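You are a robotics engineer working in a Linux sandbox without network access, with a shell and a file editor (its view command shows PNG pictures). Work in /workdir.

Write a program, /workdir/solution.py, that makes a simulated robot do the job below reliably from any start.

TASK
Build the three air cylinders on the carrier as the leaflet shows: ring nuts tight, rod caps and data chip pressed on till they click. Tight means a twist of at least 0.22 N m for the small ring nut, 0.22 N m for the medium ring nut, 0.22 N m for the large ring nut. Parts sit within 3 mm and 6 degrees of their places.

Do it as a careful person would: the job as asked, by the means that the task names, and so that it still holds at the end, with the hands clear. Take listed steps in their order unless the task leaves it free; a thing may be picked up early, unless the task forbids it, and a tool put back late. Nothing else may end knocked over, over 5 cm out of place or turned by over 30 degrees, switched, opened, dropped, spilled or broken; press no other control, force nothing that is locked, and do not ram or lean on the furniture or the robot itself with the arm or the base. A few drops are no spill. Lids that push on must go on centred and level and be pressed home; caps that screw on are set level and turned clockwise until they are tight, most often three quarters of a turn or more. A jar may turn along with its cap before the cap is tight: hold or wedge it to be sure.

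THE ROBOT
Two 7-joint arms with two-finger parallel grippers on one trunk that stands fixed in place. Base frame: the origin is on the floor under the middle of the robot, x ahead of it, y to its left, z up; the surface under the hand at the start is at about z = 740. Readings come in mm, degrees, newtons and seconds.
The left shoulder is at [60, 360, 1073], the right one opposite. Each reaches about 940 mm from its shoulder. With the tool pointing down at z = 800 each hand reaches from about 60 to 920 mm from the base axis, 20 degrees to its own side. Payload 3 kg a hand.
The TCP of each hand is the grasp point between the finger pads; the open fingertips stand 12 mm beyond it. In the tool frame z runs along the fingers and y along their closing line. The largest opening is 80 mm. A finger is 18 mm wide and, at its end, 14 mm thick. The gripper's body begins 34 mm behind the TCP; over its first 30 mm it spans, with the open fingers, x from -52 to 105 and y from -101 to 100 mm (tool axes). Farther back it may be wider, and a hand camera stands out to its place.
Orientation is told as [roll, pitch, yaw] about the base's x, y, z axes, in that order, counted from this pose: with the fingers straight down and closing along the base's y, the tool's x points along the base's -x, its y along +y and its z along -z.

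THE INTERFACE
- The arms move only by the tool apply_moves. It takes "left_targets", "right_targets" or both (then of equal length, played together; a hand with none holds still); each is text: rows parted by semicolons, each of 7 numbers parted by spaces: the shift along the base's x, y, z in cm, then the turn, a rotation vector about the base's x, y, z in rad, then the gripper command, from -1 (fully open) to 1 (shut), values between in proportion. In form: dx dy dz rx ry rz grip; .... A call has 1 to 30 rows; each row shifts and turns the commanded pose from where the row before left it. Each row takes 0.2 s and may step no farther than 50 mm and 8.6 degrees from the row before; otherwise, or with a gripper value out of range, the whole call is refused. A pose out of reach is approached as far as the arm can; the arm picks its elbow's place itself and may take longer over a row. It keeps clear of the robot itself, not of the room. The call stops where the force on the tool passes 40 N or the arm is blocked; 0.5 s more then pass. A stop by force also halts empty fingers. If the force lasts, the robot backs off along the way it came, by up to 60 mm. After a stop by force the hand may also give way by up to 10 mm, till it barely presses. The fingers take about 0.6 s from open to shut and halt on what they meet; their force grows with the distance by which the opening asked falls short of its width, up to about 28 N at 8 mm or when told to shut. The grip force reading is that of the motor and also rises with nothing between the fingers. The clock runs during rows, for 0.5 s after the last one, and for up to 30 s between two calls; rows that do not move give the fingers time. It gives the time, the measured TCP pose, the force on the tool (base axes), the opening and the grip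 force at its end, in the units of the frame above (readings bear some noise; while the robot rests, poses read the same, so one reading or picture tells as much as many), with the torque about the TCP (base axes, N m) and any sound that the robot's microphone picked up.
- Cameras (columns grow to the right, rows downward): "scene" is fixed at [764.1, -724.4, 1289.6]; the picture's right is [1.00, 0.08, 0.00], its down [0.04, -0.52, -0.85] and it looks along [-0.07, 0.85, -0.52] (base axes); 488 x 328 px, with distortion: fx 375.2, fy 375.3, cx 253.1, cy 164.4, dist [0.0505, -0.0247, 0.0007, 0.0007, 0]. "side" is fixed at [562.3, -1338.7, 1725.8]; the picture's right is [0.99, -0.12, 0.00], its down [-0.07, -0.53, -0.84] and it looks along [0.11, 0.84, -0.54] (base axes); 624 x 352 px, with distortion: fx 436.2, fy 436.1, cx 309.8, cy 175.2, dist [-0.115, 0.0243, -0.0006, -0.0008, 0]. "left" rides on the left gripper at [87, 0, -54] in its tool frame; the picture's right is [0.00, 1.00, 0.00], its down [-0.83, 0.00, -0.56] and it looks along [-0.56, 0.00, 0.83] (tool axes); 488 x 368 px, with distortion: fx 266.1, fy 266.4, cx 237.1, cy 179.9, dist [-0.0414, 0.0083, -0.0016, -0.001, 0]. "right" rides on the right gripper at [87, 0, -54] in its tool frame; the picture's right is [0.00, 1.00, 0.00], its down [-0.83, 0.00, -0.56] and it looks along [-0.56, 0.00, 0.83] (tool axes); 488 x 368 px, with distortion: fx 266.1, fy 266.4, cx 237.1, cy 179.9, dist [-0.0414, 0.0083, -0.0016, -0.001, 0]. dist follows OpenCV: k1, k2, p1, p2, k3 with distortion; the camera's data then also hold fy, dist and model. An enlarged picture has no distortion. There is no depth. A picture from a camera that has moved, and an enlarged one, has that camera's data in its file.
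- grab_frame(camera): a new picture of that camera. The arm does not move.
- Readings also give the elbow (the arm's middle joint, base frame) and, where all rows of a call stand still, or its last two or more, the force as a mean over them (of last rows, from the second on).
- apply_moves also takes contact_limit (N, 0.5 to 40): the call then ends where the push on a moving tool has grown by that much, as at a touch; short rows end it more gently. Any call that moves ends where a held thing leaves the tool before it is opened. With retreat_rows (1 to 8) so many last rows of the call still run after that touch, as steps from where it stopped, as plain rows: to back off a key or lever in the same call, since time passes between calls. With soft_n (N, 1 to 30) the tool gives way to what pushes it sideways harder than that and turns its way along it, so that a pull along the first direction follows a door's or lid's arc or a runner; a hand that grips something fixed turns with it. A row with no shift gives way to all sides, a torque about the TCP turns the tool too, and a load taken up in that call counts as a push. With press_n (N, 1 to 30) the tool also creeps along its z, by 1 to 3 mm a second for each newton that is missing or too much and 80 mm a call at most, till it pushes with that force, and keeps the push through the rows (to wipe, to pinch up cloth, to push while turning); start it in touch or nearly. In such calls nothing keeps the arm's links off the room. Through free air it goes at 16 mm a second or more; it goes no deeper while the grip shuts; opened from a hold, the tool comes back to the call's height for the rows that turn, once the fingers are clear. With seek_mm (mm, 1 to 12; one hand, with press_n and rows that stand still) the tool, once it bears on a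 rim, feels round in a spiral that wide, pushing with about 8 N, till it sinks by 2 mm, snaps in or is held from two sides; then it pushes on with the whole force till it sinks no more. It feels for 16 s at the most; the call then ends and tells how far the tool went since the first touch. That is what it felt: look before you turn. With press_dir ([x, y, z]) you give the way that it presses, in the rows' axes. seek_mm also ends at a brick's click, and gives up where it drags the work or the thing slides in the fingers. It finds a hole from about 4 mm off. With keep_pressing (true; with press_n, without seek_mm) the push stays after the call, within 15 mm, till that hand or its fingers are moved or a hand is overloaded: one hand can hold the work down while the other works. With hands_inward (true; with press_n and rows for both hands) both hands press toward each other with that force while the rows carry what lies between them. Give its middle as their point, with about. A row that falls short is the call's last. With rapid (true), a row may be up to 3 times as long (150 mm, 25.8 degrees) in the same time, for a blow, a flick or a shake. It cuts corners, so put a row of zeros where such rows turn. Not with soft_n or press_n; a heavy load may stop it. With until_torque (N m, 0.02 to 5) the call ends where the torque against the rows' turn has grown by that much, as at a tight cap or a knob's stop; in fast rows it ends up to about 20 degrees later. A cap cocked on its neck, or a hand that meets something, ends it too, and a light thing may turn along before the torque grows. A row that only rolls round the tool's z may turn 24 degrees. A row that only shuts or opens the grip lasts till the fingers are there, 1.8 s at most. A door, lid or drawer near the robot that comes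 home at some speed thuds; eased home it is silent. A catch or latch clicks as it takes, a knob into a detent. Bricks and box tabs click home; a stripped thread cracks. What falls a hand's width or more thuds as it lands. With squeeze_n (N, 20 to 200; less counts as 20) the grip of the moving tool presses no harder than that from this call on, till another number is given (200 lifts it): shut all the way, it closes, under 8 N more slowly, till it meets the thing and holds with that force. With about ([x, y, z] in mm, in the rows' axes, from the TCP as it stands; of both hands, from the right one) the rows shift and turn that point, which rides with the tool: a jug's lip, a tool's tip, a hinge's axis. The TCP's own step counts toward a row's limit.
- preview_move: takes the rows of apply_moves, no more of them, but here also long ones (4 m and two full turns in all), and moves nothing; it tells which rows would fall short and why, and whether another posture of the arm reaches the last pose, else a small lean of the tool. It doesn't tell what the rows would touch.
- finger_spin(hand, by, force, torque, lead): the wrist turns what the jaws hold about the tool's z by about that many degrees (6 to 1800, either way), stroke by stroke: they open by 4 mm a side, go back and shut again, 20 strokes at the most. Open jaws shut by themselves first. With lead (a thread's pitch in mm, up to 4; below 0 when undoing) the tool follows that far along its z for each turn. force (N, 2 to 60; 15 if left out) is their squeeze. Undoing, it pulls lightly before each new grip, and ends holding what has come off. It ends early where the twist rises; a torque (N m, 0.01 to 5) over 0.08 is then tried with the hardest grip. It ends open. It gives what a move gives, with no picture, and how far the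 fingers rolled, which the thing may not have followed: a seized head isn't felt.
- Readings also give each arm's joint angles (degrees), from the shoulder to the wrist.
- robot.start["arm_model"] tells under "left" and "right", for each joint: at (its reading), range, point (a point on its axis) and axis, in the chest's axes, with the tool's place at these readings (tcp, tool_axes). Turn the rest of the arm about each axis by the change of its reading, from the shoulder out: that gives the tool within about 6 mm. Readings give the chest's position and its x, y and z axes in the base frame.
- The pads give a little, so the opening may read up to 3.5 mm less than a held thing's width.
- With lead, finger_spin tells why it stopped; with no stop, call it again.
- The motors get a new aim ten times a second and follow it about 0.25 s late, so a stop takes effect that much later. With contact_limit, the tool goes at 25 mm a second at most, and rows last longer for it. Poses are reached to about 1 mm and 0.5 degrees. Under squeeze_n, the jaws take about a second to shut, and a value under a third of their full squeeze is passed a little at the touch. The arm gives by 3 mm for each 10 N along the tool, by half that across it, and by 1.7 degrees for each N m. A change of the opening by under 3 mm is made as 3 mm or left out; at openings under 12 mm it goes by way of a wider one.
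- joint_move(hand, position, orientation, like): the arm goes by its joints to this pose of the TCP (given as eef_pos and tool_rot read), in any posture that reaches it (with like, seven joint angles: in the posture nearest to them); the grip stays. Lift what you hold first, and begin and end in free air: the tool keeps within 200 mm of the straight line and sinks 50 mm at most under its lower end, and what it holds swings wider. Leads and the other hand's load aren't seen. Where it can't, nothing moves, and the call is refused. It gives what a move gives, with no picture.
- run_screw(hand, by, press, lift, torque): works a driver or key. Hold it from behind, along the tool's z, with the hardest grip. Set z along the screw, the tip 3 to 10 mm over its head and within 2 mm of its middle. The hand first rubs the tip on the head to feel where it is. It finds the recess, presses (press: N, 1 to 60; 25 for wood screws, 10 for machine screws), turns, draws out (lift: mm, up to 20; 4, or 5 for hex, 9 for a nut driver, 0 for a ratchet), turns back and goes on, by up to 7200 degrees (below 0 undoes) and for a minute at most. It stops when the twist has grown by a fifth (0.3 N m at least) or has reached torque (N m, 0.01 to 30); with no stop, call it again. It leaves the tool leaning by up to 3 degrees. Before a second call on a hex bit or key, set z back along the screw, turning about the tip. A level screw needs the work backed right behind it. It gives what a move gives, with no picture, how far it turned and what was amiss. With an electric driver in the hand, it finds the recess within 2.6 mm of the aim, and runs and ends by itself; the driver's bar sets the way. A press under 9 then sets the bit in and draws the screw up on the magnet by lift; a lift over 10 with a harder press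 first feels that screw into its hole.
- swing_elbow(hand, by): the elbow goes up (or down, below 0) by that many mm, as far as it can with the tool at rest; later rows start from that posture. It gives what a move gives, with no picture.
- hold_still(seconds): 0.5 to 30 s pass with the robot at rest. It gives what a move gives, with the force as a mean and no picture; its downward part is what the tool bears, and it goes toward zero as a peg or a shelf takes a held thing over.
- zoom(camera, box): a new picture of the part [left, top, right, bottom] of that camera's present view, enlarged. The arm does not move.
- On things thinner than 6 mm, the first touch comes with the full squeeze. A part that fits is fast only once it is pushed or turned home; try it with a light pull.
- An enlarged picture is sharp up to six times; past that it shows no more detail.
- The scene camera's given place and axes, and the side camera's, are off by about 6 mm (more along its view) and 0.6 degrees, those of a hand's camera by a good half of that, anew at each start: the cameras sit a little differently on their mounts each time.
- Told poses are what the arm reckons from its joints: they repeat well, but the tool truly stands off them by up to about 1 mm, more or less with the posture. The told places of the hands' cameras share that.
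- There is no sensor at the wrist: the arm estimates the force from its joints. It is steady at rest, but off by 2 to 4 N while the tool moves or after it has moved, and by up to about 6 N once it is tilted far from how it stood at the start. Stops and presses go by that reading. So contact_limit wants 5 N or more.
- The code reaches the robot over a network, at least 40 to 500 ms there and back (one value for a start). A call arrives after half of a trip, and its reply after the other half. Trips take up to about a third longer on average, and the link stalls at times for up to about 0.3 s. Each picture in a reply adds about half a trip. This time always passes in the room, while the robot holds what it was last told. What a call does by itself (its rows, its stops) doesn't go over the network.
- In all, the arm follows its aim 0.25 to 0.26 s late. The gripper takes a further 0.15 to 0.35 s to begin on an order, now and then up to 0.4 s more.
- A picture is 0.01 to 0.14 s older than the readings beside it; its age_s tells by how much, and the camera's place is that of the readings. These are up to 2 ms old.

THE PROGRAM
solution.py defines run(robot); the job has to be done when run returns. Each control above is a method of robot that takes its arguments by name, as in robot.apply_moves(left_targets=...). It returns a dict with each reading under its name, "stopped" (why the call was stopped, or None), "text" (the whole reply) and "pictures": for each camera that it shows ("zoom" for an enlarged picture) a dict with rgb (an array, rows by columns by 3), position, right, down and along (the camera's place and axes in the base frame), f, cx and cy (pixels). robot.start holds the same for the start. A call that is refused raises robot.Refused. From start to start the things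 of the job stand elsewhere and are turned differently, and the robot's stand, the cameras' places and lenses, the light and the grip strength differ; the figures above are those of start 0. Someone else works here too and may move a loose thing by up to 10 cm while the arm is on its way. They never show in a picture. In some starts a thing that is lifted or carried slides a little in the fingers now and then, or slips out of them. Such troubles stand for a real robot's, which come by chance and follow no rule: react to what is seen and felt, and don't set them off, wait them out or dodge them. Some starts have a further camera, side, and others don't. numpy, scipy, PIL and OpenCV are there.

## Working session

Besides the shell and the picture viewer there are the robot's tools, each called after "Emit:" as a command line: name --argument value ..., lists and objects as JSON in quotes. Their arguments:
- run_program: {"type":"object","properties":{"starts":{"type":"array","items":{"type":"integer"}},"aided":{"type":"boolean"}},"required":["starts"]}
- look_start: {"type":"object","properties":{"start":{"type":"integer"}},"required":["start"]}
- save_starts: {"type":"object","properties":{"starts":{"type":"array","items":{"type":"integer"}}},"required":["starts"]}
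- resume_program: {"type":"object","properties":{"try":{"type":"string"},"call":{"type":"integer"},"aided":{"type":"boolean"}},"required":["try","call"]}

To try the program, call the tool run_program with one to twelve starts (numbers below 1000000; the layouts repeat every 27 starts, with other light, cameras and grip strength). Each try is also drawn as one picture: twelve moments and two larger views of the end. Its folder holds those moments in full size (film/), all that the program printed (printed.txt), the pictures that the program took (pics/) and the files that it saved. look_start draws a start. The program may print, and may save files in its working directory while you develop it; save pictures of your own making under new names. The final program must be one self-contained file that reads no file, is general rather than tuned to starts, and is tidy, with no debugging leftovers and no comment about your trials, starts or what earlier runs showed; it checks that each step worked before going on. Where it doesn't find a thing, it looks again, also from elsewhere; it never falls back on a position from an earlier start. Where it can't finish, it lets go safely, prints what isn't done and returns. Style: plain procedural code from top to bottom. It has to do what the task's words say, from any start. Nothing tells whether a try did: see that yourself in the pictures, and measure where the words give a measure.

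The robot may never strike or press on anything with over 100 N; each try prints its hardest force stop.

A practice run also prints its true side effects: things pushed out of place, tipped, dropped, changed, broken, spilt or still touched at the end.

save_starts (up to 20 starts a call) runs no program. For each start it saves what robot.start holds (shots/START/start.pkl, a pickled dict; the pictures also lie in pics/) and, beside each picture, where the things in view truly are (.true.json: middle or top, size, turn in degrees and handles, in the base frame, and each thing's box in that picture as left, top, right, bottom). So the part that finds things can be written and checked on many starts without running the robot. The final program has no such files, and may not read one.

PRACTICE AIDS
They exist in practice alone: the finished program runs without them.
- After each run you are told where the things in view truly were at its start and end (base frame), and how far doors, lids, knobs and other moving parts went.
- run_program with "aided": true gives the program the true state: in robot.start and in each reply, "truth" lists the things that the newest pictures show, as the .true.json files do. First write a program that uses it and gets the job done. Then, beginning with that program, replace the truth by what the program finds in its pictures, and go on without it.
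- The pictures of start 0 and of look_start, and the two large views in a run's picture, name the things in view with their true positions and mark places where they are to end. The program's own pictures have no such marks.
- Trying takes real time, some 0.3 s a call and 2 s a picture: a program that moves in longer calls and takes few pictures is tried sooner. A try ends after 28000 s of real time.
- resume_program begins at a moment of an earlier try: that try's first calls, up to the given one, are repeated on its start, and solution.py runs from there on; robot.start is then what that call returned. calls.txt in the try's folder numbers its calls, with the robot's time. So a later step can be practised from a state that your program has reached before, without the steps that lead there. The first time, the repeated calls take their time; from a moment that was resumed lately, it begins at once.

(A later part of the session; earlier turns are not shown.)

Emit:
run_program --starts '[15,16,17,18,19,20,21,22,23,24,25,26]' --aided true

```text
start 15: the program ran to its end; ended at 59 s after 48 calls; force stops 0; side effects: none; picture: runs/020_start15/film.png
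truly, at the start (base frame, mm): small barrel middle [854.0, 353.0, 771.0], turned -124.0 degrees; small piston middle [540.0, -2.0, 788.0], turned -90.0 degrees; small spring middle [619.0, 450.0, 757.0], turned -83.0 degrees; small guide bush middle [551.0, 422.0, 751.0], turned -87.0 degrees; medium barrel middle [860.0, -27.0, 771.0], turned -82.0 degrees; medium piston middle [607.0, 310.0, 788.0], turned -67.0 degrees; medium spring middle [650.0, -122.0, 757.0], turned -82.0 degrees; medium guide bush middle [639.0, 379.0, 751.0], turned -71.0 degrees; large barrel middle [643.0, 10.0, 771.0], turned -92.0 degrees; large piston middle [719.0, 351.0, 788.0], turned -70.0 degrees; large spring middle [614.0, -182.0, 757.0], turned -116.0 degrees; large guide bush middle [809.0, 476.0, 751.0], turned -108.0 degrees; small ring nut middle [892.0, -114.0, 748.0], turned -58.0 degrees; small rod cap middle [564.0, -208.0, 748.0], turned -126.0 degrees; medium ring nut middle [588.0, 566.0, 748.0], turned -105.0 degrees; medium rod cap middle [838.0, -221.0, 748.0], turned -70.0 degrees
truly, at the end (base frame, mm): small barrel middle [854.0, 353.0, 771.0], turned -124.0 degrees; small piston middle [540.0, -2.0, 788.0], turned -90.0 degrees; small spring middle [619.0, 450.0, 757.0], turned -83.0 degrees; small guide bush middle [551.0, 422.0, 751.0], turned -87.0 degrees; medium barrel middle [860.0, -27.0, 771.0], turned -82.0 degrees; medium piston middle [607.0, 310.0, 788.0], turned -67.0 degrees; medium spring middle [650.0, -122.0, 757.0], turned -82.0 degrees; medium guide bush middle [639.0, 379.0, 751.0], turned -71.0 degrees; large barrel middle [643.0, 10.0, 771.0], turned -92.0 degrees; large piston middle [719.0, 351.0, 788.0], turned -70.0 degrees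; large spring middle [614.0, -182.0, 757.0], turned -116.0 degrees; large guide bush middle [809.0, 476.0, 751.0], turned -108.0 degrees; small ring nut middle [892.0, -114.0, 748.0], turned -58.0 degrees; small rod cap middle [564.0, -208.0, 748.0], turned -126.0 degrees; medium ring nut middle [588.0, 566.0, 748.0], turned -105.0 degrees; medium rod cap middle [838.0, -221.0, 748.0], turned -70.0 degrees
== state survey at call 48
40.8 [765.12 160.36 739.48] err [1.1 2.6]

start 16: the program ran to its end; ended at 78 s after 51 calls; force stops 0; side effects: none; picture: runs/020_start16/film.png
truly, at the start (base frame, mm): small barrel middle [690.0, 368.0, 771.0], turned -116.0 degrees; small piston middle [638.0, -41.0, 788.0], turned -67.0 degrees; small spring middle [708.0, 543.0, 757.0], turned -104.0 degrees; small guide bush middle [562.0, 424.0, 751.0], turned -89.0 degrees; medium barrel middle [863.0, -14.0, 771.0], turned -108.0 degrees; medium piston middle [614.0, 371.0, 788.0], turned -74.0 degrees; medium spring middle [808.0, -118.0, 757.0], turned -123.0 degrees; medium guide bush middle [765.0, 381.0, 751.0], turned -106.0 degrees; large barrel middle [624.0, 67.0, 771.0], turned -85.0 degrees; large piston middle [606.0, 287.0, 788.0], turned -69.0 degrees; large spring middle [615.0, -90.0, 757.0], turned -95.0 degrees; large guide bush middle [919.0, 378.0, 751.0], turned -120.0 degrees; small ring nut middle [818.0, -179.0, 748.0], turned -60.0 degrees; small rod cap middle [690.0, -114.0, 748.0], turned -111.0 degrees; medium ring nut middle [642.0, 452.0, 748.0], turned -120.0 degrees; medium rod cap middle [876.0, -213.0, 748.0], turned -81.0 degrees
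truly, at the end (base frame, mm): small barrel middle [690.0, 368.0, 771.0], turned -116.0 degrees; small piston middle [638.0, -41.0, 788.0], turned -67.0 degrees; small spring middle [708.0, 543.0, 757.0], turned -104.0 degrees; small guide bush middle [562.0, 424.0, 751.0], turned -89.0 degrees; medium barrel middle [863.0, -14.0, 771.0], turned -108.0 degrees; medium piston middle [614.0, 371.0, 788.0], turned -74.0 degrees; medium spring middle [808.0, -118.0, 757.0], turned -123.0 degrees; medium guide bush middle [765.0, 381.0, 751.0], turned -106.0 degrees; large barrel middle [624.0, 67.0, 771.0], turned -85.0 degrees; large piston middle [606.0, 287.0, 788.0], turned -69.0 degrees; large spring middle [615.0, -90.0, 757.0], turned -95.0 degrees; large guide bush middle [919.0, 378.0, 751.0], turned -120.0 degrees; small ring nut middle [818.0, -179.0, 748.0], turned -60.0 degrees; small rod cap middle [690.0, -114.0, 748.0], turned -111.0 degrees; medium ring nut middle [642.0, 452.0, 748.0], turned -120.0 degrees; medium rod cap middle [876.0, -213.0, 748.0], turned -81.0 degrees
== state survey at call 51
47.6 [765.56 159.72 740.07] err [0.6 1.2]

start 17: the program ran to its end; ended at 55 s after 47 calls; force stops 0; side effects: none; picture: runs/020_start17/film.png
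truly, at the start (base frame, mm): small barrel middle [863.0, 280.0, 771.0], turned -101.0 degrees; small piston middle [646.0, 47.0, 788.0], turned -62.0 degrees; small spring middle [671.0, 547.0, 757.0], turned -89.0 degrees; small guide bush middle [569.0, 378.0, 751.0], turned -82.0 degrees; medium barrel middle [869.0, 5.0, 771.0], turned -112.0 degrees; medium piston middle [637.0, 350.0, 788.0], turned -126.0 degrees; medium spring middle [594.0, -133.0, 757.0], turned -67.0 degrees; medium guide bush middle [677.0, 440.0, 751.0], turned -104.0 degrees; large barrel middle [692.0, -93.0, 771.0], turned -103.0 degrees; large piston middle [740.0, 370.0, 788.0], turned -116.0 degrees; large spring middle [670.0, -19.0, 757.0], turned -55.0 degrees; large guide bush middle [798.0, 476.0, 751.0], turned -108.0 degrees; small ring nut middle [863.0, -87.0, 748.0], turned -123.0 degrees; small rod cap middle [562.0, -234.0, 748.0], turned -56.0 degrees; medium ring nut middle [582.0, 559.0, 748.0], turned -128.0 degrees; medium rod cap middle [781.0, -130.0, 748.0], turned -101.0 degrees
truly, at the end (base frame, mm): small barrel middle [863.0, 280.0, 771.0], turned -101.0 degrees; small piston middle [646.0, 47.0, 788.0], turned -62.0 degrees; small spring middle [671.0, 547.0, 757.0], turned -89.0 degrees; small guide bush middle [569.0, 378.0, 751.0], turned -82.0 degrees; medium barrel middle [869.0, 5.0, 771.0], turned -112.0 degrees; medium piston middle [637.0, 350.0, 788.0], turned -126.0 degrees; medium spring middle [594.0, -133.0, 757.0], turned -67.0 degrees; medium guide bush middle [677.0, 440.0, 751.0], turned -104.0 degrees; large barrel middle [692.0, -93.0, 771.0], turned -103.0 degrees; large piston middle [740.0, 370.0, 788.0], turned -116.0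 degrees; large spring middle [670.0, -19.0, 757.0], turned -55.0 degrees; large guide bush middle [798.0, 476.0, 751.0], turned -108.0 degrees; small ring nut middle [863.0, -87.0, 748.0], turned -123.0 degrees; small rod cap middle [562.0, -234.0, 748.0], turned -56.0 degrees; medium ring nut middle [582.0, 559.0, 748.0], turned -128.0 degrees; medium rod cap middle [781.0, -130.0, 748.0], turned -101.0 degrees
== state survey at call 47
39.7 [765.93 161.15 739.99] err [1.  1.6]

start 18: the program ran to its end; ended at 70 s after 48 calls; force stops 0; side effects: none; picture: runs/020_start18/film.png
truly, at the start (base frame, mm): small barrel middle [836.0, 331.0, 771.0], turned -104.0 degrees; small piston middle [655.0, -86.0, 788.0], turned -103.0 degrees; small spring middle [625.0, 488.0, 757.0], turned -62.0 degrees; small guide bush middle [640.0, 376.0, 751.0], turned -107.0 degrees; medium barrel middle [889.0, 12.0, 771.0], turned -88.0 degrees; medium piston middle [579.0, 368.0, 788.0], turned -92.0 degrees; medium spring middle [839.0, -98.0, 757.0], turned -92.0 degrees; medium guide bush middle [837.0, 433.0, 751.0], turned -97.0 degrees; large barrel middle [583.0, 6.0, 771.0], turned -58.0 degrees; large piston middle [628.0, 304.0, 788.0], turned -106.0 degrees; large spring middle [572.0, -95.0, 757.0], turned -124.0 degrees; large guide bush middle [727.0, 377.0, 751.0], turned -108.0 degrees; small ring nut middle [844.0, -155.0, 748.0], turned -111.0 degrees; small rod cap middle [724.0, -292.0, 748.0], turned -105.0 degrees; medium ring nut middle [714.0, 597.0, 748.0], turned -87.0 degrees; medium rod cap middle [841.0, -231.0, 748.0], turned -63.0 degrees
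truly, at the end (base frame, mm): small barrel middle [836.0, 331.0, 771.0], turned -104.0 degrees; small piston middle [655.0, -86.0, 788.0], turned -103.0 degrees; small spring middle [625.0, 488.0, 757.0], turned -62.0 degrees; small guide bush middle [640.0, 376.0, 751.0], turned -107.0 degrees; medium barrel middle [889.0, 12.0, 771.0], turned -88.0 degrees; medium piston middle [579.0, 368.0, 788.0], turned -92.0 degrees; medium spring middle [839.0, -98.0, 757.0], turned -92.0 degrees; medium guide bush middle [837.0, 433.0, 751.0], turned -97.0 degrees; large barrel middle [583.0, 6.0, 771.0], turned -58.0 degrees; large piston middle [628.0, 304.0, 788.0], turned -106.0 degrees; large spring middle [572.0, -95.0, 757.0], turned -124.0 degrees; large guide bush middle [727.0, 377.0, 751.0], turned -108.0 degrees; small ring nut middle [844.0, -155.0, 748.0], turned -111.0 degrees; small rod cap middle [724.0, -292.0, 748.0], turned -105.0 degrees; medium ring nut middle [714.0, 597.0, 748.0], turned -87.0 degrees; medium rod cap middle [841.0, -231.0, 748.0], turned -63.0 degrees
== state survey at call 48
45.6 [766.18 160.3  740.15] err [1.2 2.2]

start 19: the program ran to its end; ended at 60 s after 46 calls; force stops 0; side effects: none; picture: runs/020_start19/film.png
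truly, at the start (base frame, mm): small barrel middle [809.0, 366.0, 771.0], turned -101.0 degrees; small piston middle [640.0, 60.0, 788.0], turned -60.0 degrees; small spring middle [767.0, 519.0, 757.0], turned -59.0 degrees; small guide bush middle [595.0, 434.0, 751.0], turned -105.0 degrees; medium barrel middle [786.0, -76.0, 771.0], turned -81.0 degrees; medium piston middle [624.0, 278.0, 788.0], turned -104.0 degrees; medium spring middle [677.0, -154.0, 757.0], turned -67.0 degrees; medium guide bush middle [732.0, 421.0, 751.0], turned -102.0 degrees; large barrel middle [695.0, -70.0, 771.0], turned -72.0 degrees; large piston middle [682.0, 352.0, 788.0], turned -81.0 degrees; large spring middle [578.0, -145.0, 757.0], turned -57.0 degrees; large guide bush middle [797.0, 451.0, 751.0], turned -81.0 degrees; small ring nut middle [853.0, -130.0, 748.0], turned -114.0 degrees; small rod cap middle [621.0, -208.0, 748.0], turned -91.0 degrees; medium ring nut middle [566.0, 512.0, 748.0], turned -110.0 degrees; medium rod cap middle [803.0, -219.0, 748.0], turned -122.0 degrees
truly, at the end (base frame, mm): small barrel middle [809.0, 366.0, 771.0], turned -101.0 degrees; small piston middle [640.0, 60.0, 788.0], turned -60.0 degrees; small spring middle [767.0, 519.0, 757.0], turned -59.0 degrees; small guide bush middle [595.0, 434.0, 751.0], turned -105.0 degrees; medium barrel middle [786.0, -76.0, 771.0], turned -81.0 degrees; medium piston middle [624.0, 278.0, 788.0], turned -104.0 degrees; medium spring middle [677.0, -154.0, 757.0], turned -67.0 degrees; medium guide bush middle [732.0, 421.0, 751.0], turned -102.0 degrees; large barrel middle [695.0, -70.0, 771.0], turned -72.0 degrees; large piston middle [682.0, 352.0, 788.0], turned -81.0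 degrees; large spring middle [578.0, -145.0, 757.0], turned -57.0 degrees; large guide bush middle [797.0, 451.0, 751.0], turned -81.0 degrees; small ring nut middle [853.0, -130.0, 748.0], turned -114.0 degrees; small rod cap middle [621.0, -208.0, 748.0], turned -91.0 degrees; medium ring nut middle [566.0, 512.0, 748.0], turned -110.0 degrees; medium rod cap middle [803.0, -219.0, 748.0], turned -122.0 degrees
== state survey at call 46
42.0 [765.65 158.96 740.43] err [1.3 4.7]

start 20: the program ran to its end; ended at 82 s after 51 calls; force stops 0; side effects: none; picture: runs/020_start20/film.png
truly, at the start (base frame, mm): small barrel middle [720.0, 331.0, 771.0], turned -74.0 degrees; small piston middle [581.0, -64.0, 788.0], turned -122.0 degrees; small spring middle [754.0, 416.0, 757.0], turned -96.0 degrees; small guide bush middle [545.0, 359.0, 751.0], turned -96.0 degrees; medium barrel middle [792.0, -43.0, 771.0], turned -76.0 degrees; medium piston middle [571.0, 277.0, 788.0], turned -70.0 degrees; medium spring middle [708.0, -169.0, 757.0], turned -73.0 degrees; medium guide bush middle [701.0, 403.0, 751.0], turned -127.0 degrees; large barrel middle [710.0, -77.0, 771.0], turned -73.0 degrees; large piston middle [653.0, 298.0, 788.0], turned -84.0 degrees; large spring middle [616.0, -195.0, 757.0], turned -74.0 degrees; large guide bush middle [785.0, 470.0, 751.0], turned -101.0 degrees; small ring nut middle [782.0, -152.0, 748.0], turned -69.0 degrees; small rod cap middle [543.0, -244.0, 748.0], turned -94.0 degrees; medium ring nut middle [729.0, 608.0, 748.0], turned -94.0 degrees; medium rod cap middle [772.0, -212.0, 748.0], turned -92.0 degrees
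truly, at the end (base frame, mm): small barrel middle [720.0, 331.0, 771.0], turned -74.0 degrees; small piston middle [581.0, -64.0, 788.0], turned -122.0 degrees; small spring middle [754.0, 416.0, 757.0], turned -96.0 degrees; small guide bush middle [545.0, 359.0, 751.0], turned -96.0 degrees; medium barrel middle [792.0, -43.0, 771.0], turned -76.0 degrees; medium piston middle [571.0, 277.0, 788.0], turned -70.0 degrees; medium spring middle [708.0, -169.0, 757.0], turned -73.0 degrees; medium guide bush middle [701.0, 403.0, 751.0], turned -127.0 degrees; large barrel middle [710.0, -77.0, 771.0], turned -73.0 degrees; large piston middle [653.0, 298.0, 788.0], turned -84.0 degrees; large spring middle [616.0, -195.0, 757.0], turned -74.0 degrees; large guide bush middle [785.0, 470.0, 751.0], turned -101.0 degrees; small ring nut middle [782.0, -152.0, 748.0], turned -69.0 degrees; small rod cap middle [543.0, -244.0, 748.0], turned -94.0 degrees; medium ring nut middle [729.0, 608.0, 748.0], turned -94.0 degrees; medium rod cap middle [772.0, -212.0, 748.0], turned -92.0 degrees
== state survey at call 51
49.8 [766.09 160.49 740.63] err [0.7 1.8]

start 21: the program ran to its end; ended at 67 s after 51 calls; force stops 0; side effects: none; picture: runs/020_start21/film.png
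truly, at the start (base frame, mm): small barrel middle [799.0, 383.0, 771.0], turned -76.0 degrees; small piston middle [677.0, -106.0, 788.0], turned -81.0 degrees; small spring middle [747.0, 542.0, 757.0], turned -63.0 degrees; small guide bush middle [667.0, 452.0, 751.0], turned -77.0 degrees; medium barrel middle [814.0, -82.0, 771.0], turned -79.0 degrees; medium piston middle [636.0, 341.0, 788.0], turned -97.0 degrees; medium spring middle [722.0, -121.0, 757.0], turned -110.0 degrees; medium guide bush middle [738.0, 447.0, 751.0], turned -75.0 degrees; large barrel middle [736.0, -50.0, 771.0], turned -97.0 degrees; large piston middle [721.0, 355.0, 788.0], turned -118.0 degrees; large spring middle [625.0, -56.0, 757.0], turned -63.0 degrees; large guide bush middle [873.0, 320.0, 751.0], turned -103.0 degrees; small ring nut middle [791.0, -178.0, 748.0], turned -80.0 degrees; small rod cap middle [550.0, -178.0, 748.0], turned -57.0 degrees; medium ring nut middle [603.0, 543.0, 748.0], turned -75.0 degrees; medium rod cap middle [878.0, -198.0, 748.0], turned -69.0 degrees
truly, at the end (base frame, mm): small barrel middle [799.0, 383.0, 771.0], turned -76.0 degrees; small piston middle [677.0, -106.0, 788.0], turned -81.0 degrees; small spring middle [747.0, 542.0, 757.0], turned -63.0 degrees; small guide bush middle [667.0, 452.0, 751.0], turned -77.0 degrees; medium barrel middle [814.0, -82.0, 771.0], turned -79.0 degrees; medium piston middle [636.0, 341.0, 788.0], turned -97.0 degrees; medium spring middle [722.0, -121.0, 757.0], turned -110.0 degrees; medium guide bush middle [738.0, 447.0, 751.0], turned -75.0 degrees; large barrel middle [736.0, -50.0, 771.0], turned -97.0 degrees; large piston middle [721.0, 355.0, 788.0], turned -118.0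 degrees; large spring middle [625.0, -56.0, 757.0], turned -63.0 degrees; large guide bush middle [873.0, 320.0, 751.0], turned -103.0 degrees; small ring nut middle [791.0, -178.0, 748.0], turned -80.0 degrees; small rod cap middle [550.0, -178.0, 748.0], turned -57.0 degrees; medium ring nut middle [603.0, 543.0, 748.0], turned -75.0 degrees; medium rod cap middle [878.0, -198.0, 748.0], turned -69.0 degrees
== state survey at call 51
66.4 [766.63 160.72 739.86] err [1.2 2.3]

start 22: the program ran to its end; ended at 70 s after 46 calls; force stops 0; side effects: none; picture: runs/020_start22/film.png
truly, at the start (base frame, mm): small barrel middle [875.0, 270.0, 771.0], turned -114.0 degrees; small piston middle [549.0, -25.0, 788.0], turned -116.0 degrees; small spring middle [735.0, 443.0, 757.0], turned -121.0 degrees; small guide bush middle [654.0, 378.0, 751.0], turned -120.0 degrees; medium barrel middle [789.0, -47.0, 771.0], turned -95.0 degrees; medium piston middle [639.0, 290.0, 788.0], turned -104.0 degrees; medium spring middle [771.0, -193.0, 757.0], turned -72.0 degrees; medium guide bush middle [680.0, 439.0, 751.0], turned -89.0 degrees; large barrel middle [677.0, -92.0, 771.0], turned -87.0 degrees; large piston middle [720.0, 358.0, 788.0], turned -126.0 degrees; large spring middle [623.0, -77.0, 757.0], turned -90.0 degrees; large guide bush middle [898.0, 398.0, 751.0], turned -87.0 degrees; small ring nut middle [790.0, -134.0, 748.0], turned -65.0 degrees; small rod cap middle [651.0, -181.0, 748.0], turned -86.0 degrees; medium ring nut middle [718.0, 591.0, 748.0], turned -105.0 degrees; medium rod cap middle [796.0, -241.0, 748.0], turned -109.0 degrees
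truly, at the end (base frame, mm): small barrel middle [875.0, 270.0, 771.0], turned -114.0 degrees; small piston middle [549.0, -25.0, 788.0], turned -116.0 degrees; small spring middle [735.0, 443.0, 757.0], turned -121.0 degrees; small guide bush middle [654.0, 378.0, 751.0], turned -120.0 degrees; medium barrel middle [789.0, -47.0, 771.0], turned -95.0 degrees; medium piston middle [639.0, 290.0, 788.0], turned -104.0 degrees; medium spring middle [771.0, -193.0, 757.0], turned -72.0 degrees; medium guide bush middle [680.0, 439.0, 751.0], turned -89.0 degrees; large barrel middle [677.0, -92.0, 771.0], turned -87.0 degrees; large piston middle [720.0, 358.0, 788.0], turned -126.0 degrees; large spring middle [623.0, -77.0, 757.0], turned -90.0 degrees; large guide bush middle [898.0, 398.0, 751.0], turned -87.0 degrees; small ring nut middle [790.0, -134.0, 748.0], turned -65.0 degrees; small rod cap middle [651.0, -181.0, 748.0], turned -86.0 degrees; medium ring nut middle [718.0, 591.0, 748.0], turned -105.0 degrees; medium rod cap middle [796.0, -241.0, 748.0], turned -109.0 degrees
== state survey at call 46
46.4 [765.72 159.46 740.27] err [1.  4.3]

start 23: the program ran to its end; ended at 59 s after 49 calls; force stops 0; side effects: none; picture: runs/020_start23/film.png
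truly, at the start (base frame, mm): small barrel middle [713.0, 330.0, 771.0], turned -92.0 degrees; small piston middle [539.0, -62.0, 788.0], turned -92.0 degrees; small spring middle [719.0, 489.0, 757.0], turned -73.0 degrees; small guide bush middle [646.0, 457.0, 751.0], turned -116.0 degrees; medium barrel middle [803.0, -57.0, 771.0], turned -120.0 degrees; medium piston middle [584.0, 336.0, 788.0], turned -77.0 degrees; medium spring middle [619.0, -45.0, 757.0], turned -62.0 degrees; medium guide bush middle [807.0, 434.0, 751.0], turned -62.0 degrees; large barrel middle [725.0, -52.0, 771.0], turned -87.0 degrees; large piston middle [652.0, 306.0, 788.0], turned -75.0 degrees; large spring middle [553.0, -156.0, 757.0], turned -73.0 degrees; large guide bush middle [923.0, 441.0, 751.0], turned -105.0 degrees; small ring nut middle [799.0, -155.0, 748.0], turned -87.0 degrees; small rod cap middle [611.0, -96.0, 748.0], turned -79.0 degrees; medium ring nut middle [715.0, 587.0, 748.0], turned -85.0 degrees; medium rod cap middle [740.0, -146.0, 748.0], turned -69.0 degrees
truly, at the end (base frame, mm): small barrel middle [713.0, 330.0, 771.0], turned -92.0 degrees; small piston middle [539.0, -62.0, 788.0], turned -92.0 degrees; small spring middle [719.0, 489.0, 757.0], turned -73.0 degrees; small guide bush middle [646.0, 457.0, 751.0], turned -116.0 degrees; medium barrel middle [803.0, -57.0, 771.0], turned -120.0 degrees; medium piston middle [584.0, 336.0, 788.0], turned -77.0 degrees; medium spring middle [619.0, -45.0, 757.0], turned -62.0 degrees; medium guide bush middle [807.0, 434.0, 751.0], turned -62.0 degrees; large barrel middle [725.0, -52.0, 771.0], turned -87.0 degrees; large piston middle [652.0, 306.0, 788.0], turned -75.0 degrees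; large spring middle [553.0, -156.0, 757.0], turned -73.0 degrees; large guide bush middle [923.0, 441.0, 751.0], turned -105.0 degrees; small ring nut middle [799.0, -155.0, 748.0], turned -87.0 degrees; small rod cap middle [611.0, -96.0, 748.0], turned -79.0 degrees; medium ring nut middle [715.0, 587.0, 748.0], turned -85.0 degrees; medium rod cap middle [740.0, -146.0, 748.0], turned -69.0 degrees
== state survey at call 49
41.1 [764.99 160.01 739.52] err [0.9 2.4]

start 24: the program ran to its end; ended at 56 s after 46 calls; force stops 0; side effects: none; picture: runs/020_start24/film.png
truly, at the start (base frame, mm): small barrel middle [828.0, 328.0, 771.0], turned -100.0 degrees; small piston middle [554.0, -45.0, 788.0], turned -110.0 degrees; small spring middle [636.0, 542.0, 757.0], turned -94.0 degrees; small guide bush middle [571.0, 407.0, 751.0], turned -82.0 degrees; medium barrel middle [825.0, -80.0, 771.0], turned -101.0 degrees; medium piston middle [672.0, 375.0, 788.0], turned -86.0 degrees; medium spring middle [749.0, -37.0, 757.0], turned -125.0 degrees; medium guide bush middle [697.0, 482.0, 751.0], turned -85.0 degrees; large barrel middle [676.0, -73.0, 771.0], turned -88.0 degrees; large piston middle [741.0, 359.0, 788.0], turned -86.0 degrees; large spring middle [570.0, -149.0, 757.0], turned -102.0 degrees; large guide bush middle [836.0, 457.0, 751.0], turned -69.0 degrees; small ring nut middle [895.0, -168.0, 748.0], turned -68.0 degrees; small rod cap middle [636.0, -135.0, 748.0], turned -58.0 degrees; medium ring nut middle [625.0, 481.0, 748.0], turned -129.0 degrees; medium rod cap middle [753.0, -109.0, 748.0], turned -54.0 degrees
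truly, at the end (base frame, mm): small barrel middle [828.0, 328.0, 771.0], turned -100.0 degrees; small piston middle [554.0, -45.0, 788.0], turned -110.0 degrees; small spring middle [636.0, 542.0, 757.0], turned -94.0 degrees; small guide bush middle [571.0, 407.0, 751.0], turned -82.0 degrees; medium barrel middle [825.0, -80.0, 771.0], turned -101.0 degrees; medium piston middle [672.0, 375.0, 788.0], turned -86.0 degrees; medium spring middle [749.0, -37.0, 757.0], turned -125.0 degrees; medium guide bush middle [697.0, 482.0, 751.0], turned -85.0 degrees; large barrel middle [676.0, -73.0, 771.0], turned -88.0 degrees; large piston middle [741.0, 359.0, 788.0], turned -86.0 degrees; large spring middle [570.0, -149.0, 757.0], turned -102.0 degrees; large guide bush middle [836.0, 457.0, 751.0], turned -69.0 degrees; small ring nut middle [895.0, -168.0, 748.0], turned -68.0 degrees; small rod cap middle [636.0, -135.0, 748.0], turned -58.0 degrees; medium ring nut middle [625.0, 481.0, 748.0], turned -129.0 degrees; medium rod cap middle [753.0, -109.0, 748.0], turned -54.0 degrees
== state survey at call 46
40.1 [766.35 161.61 740.35] err [0.9 2.5]

start 25: the program ran to its end; ended at 62 s after 47 calls; force stops 0; side effects: none; picture: runs/020_start25/film.png
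truly, at the start (base frame, mm): small barrel middle [800.0, 382.0, 771.0], turned -110.0 degrees; small piston middle [583.0, -51.0, 788.0], turned -90.0 degrees; small spring middle [622.0, 543.0, 757.0], turned -97.0 degrees; small guide bush middle [594.0, 471.0, 751.0], turned -89.0 degrees; medium barrel middle [816.0, -37.0, 771.0], turned -87.0 degrees; medium piston middle [555.0, 338.0, 788.0], turned -60.0 degrees; medium spring middle [795.0, -160.0, 757.0], turned -107.0 degrees; medium guide bush middle [761.0, 444.0, 751.0], turned -107.0 degrees; large barrel middle [695.0, -43.0, 771.0], turned -46.0 degrees; large piston middle [683.0, 367.0, 788.0], turned -56.0 degrees; large spring middle [668.0, -143.0, 757.0], turned -125.0 degrees; large guide bush middle [829.0, 460.0, 751.0], turned -80.0 degrees; small ring nut middle [865.0, -172.0, 748.0], turned -88.0 degrees; small rod cap middle [585.0, -188.0, 748.0], turned -72.0 degrees; medium ring nut middle [664.0, 460.0, 748.0], turned -55.0 degrees; medium rod cap middle [808.0, -255.0, 748.0], turned -70.0 degrees
truly, at the end (base frame, mm): small barrel middle [800.0, 382.0, 771.0], turned -110.0 degrees; small piston middle [583.0, -51.0, 788.0], turned -90.0 degrees; small spring middle [622.0, 543.0, 757.0], turned -97.0 degrees; small guide bush middle [594.0, 471.0, 751.0], turned -89.0 degrees; medium barrel middle [816.0, -37.0, 771.0], turned -87.0 degrees; medium piston middle [555.0, 338.0, 788.0], turned -60.0 degrees; medium spring middle [795.0, -160.0, 757.0], turned -107.0 degrees; medium guide bush middle [761.0, 444.0, 751.0], turned -107.0 degrees; large barrel middle [695.0, -43.0, 771.0], turned -46.0 degrees; large piston middle [683.0, 367.0, 788.0], turned -56.0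 degrees; large spring middle [668.0, -143.0, 757.0], turned -125.0 degrees; large guide bush middle [829.0, 460.0, 751.0], turned -80.0 degrees; small ring nut middle [865.0, -172.0, 748.0], turned -88.0 degrees; small rod cap middle [585.0, -188.0, 748.0], turned -72.0 degrees; medium ring nut middle [664.0, 460.0, 748.0], turned -55.0 degrees; medium rod cap middle [808.0, -255.0, 748.0], turned -70.0 degrees
== state survey at call 47
42.8 [765.87 159.57 739.99] err [1.2 2.7]

start 26: the program ran to its end; ended at 55 s after 48 calls; force stops 0; side effects: none; picture: runs/020_start26/film.png
truly, at the start (base frame, mm): small barrel middle [859.0, 324.0, 771.0], turned -105.0 degrees; small piston middle [672.0, -130.0, 788.0], turned -60.0 degrees; small spring middle [734.0, 567.0, 757.0], turned -96.0 degrees; small guide bush middle [682.0, 471.0, 751.0], turned -123.0 degrees; medium barrel middle [740.0, -55.0, 771.0], turned -113.0 degrees; medium piston middle [605.0, 323.0, 788.0], turned -109.0 degrees; medium spring middle [816.0, -30.0, 757.0], turned -74.0 degrees; medium guide bush middle [792.0, 483.0, 751.0], turned -95.0 degrees; large barrel middle [647.0, 13.0, 771.0], turned -62.0 degrees; large piston middle [680.0, 385.0, 788.0], turned -68.0 degrees; large spring middle [628.0, -193.0, 757.0], turned -66.0 degrees; large guide bush middle [917.0, 446.0, 751.0], turned -111.0 degrees; small ring nut middle [783.0, -129.0, 748.0], turned -73.0 degrees; small rod cap middle [616.0, -267.0, 748.0], turned -62.0 degrees; medium ring nut middle [584.0, 460.0, 748.0], turned -106.0 degrees; medium rod cap middle [864.0, -260.0, 748.0], turned -86.0 degrees
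truly, at the end (base frame, mm): small barrel middle [859.0, 324.0, 771.0], turned -105.0 degrees; small piston middle [672.0, -130.0, 788.0], turned -60.0 degrees; small spring middle [734.0, 567.0, 757.0], turned -96.0 degrees; small guide bush middle [682.0, 471.0, 751.0], turned -123.0 degrees; medium barrel middle [740.0, -55.0, 771.0], turned -113.0 degrees; medium piston middle [605.0, 323.0, 788.0], turned -109.0 degrees; medium spring middle [816.0, -30.0, 757.0], turned -74.0 degrees; medium guide bush middle [792.0, 483.0, 751.0], turned -95.0 degrees; large barrel middle [647.0, 13.0, 771.0], turned -62.0 degrees; large piston middle [680.0, 385.0, 788.0], turned -68.0 degrees; large spring middle [628.0, -193.0, 757.0], turned -66.0 degrees; large guide bush middle [917.0, 446.0, 751.0], turned -111.0 degrees; small ring nut middle [783.0, -129.0, 748.0], turned -73.0 degrees; small rod cap middle [616.0, -267.0, 748.0], turned -62.0 degrees; medium ring nut middle [584.0, 460.0, 748.0], turned -106.0 degrees; medium rod cap middle [864.0, -260.0, 748.0], turned -86.0 degrees
== state survey at call 48
39.4 [765.71 160.08 740.05] err [0.6 2.7]
```

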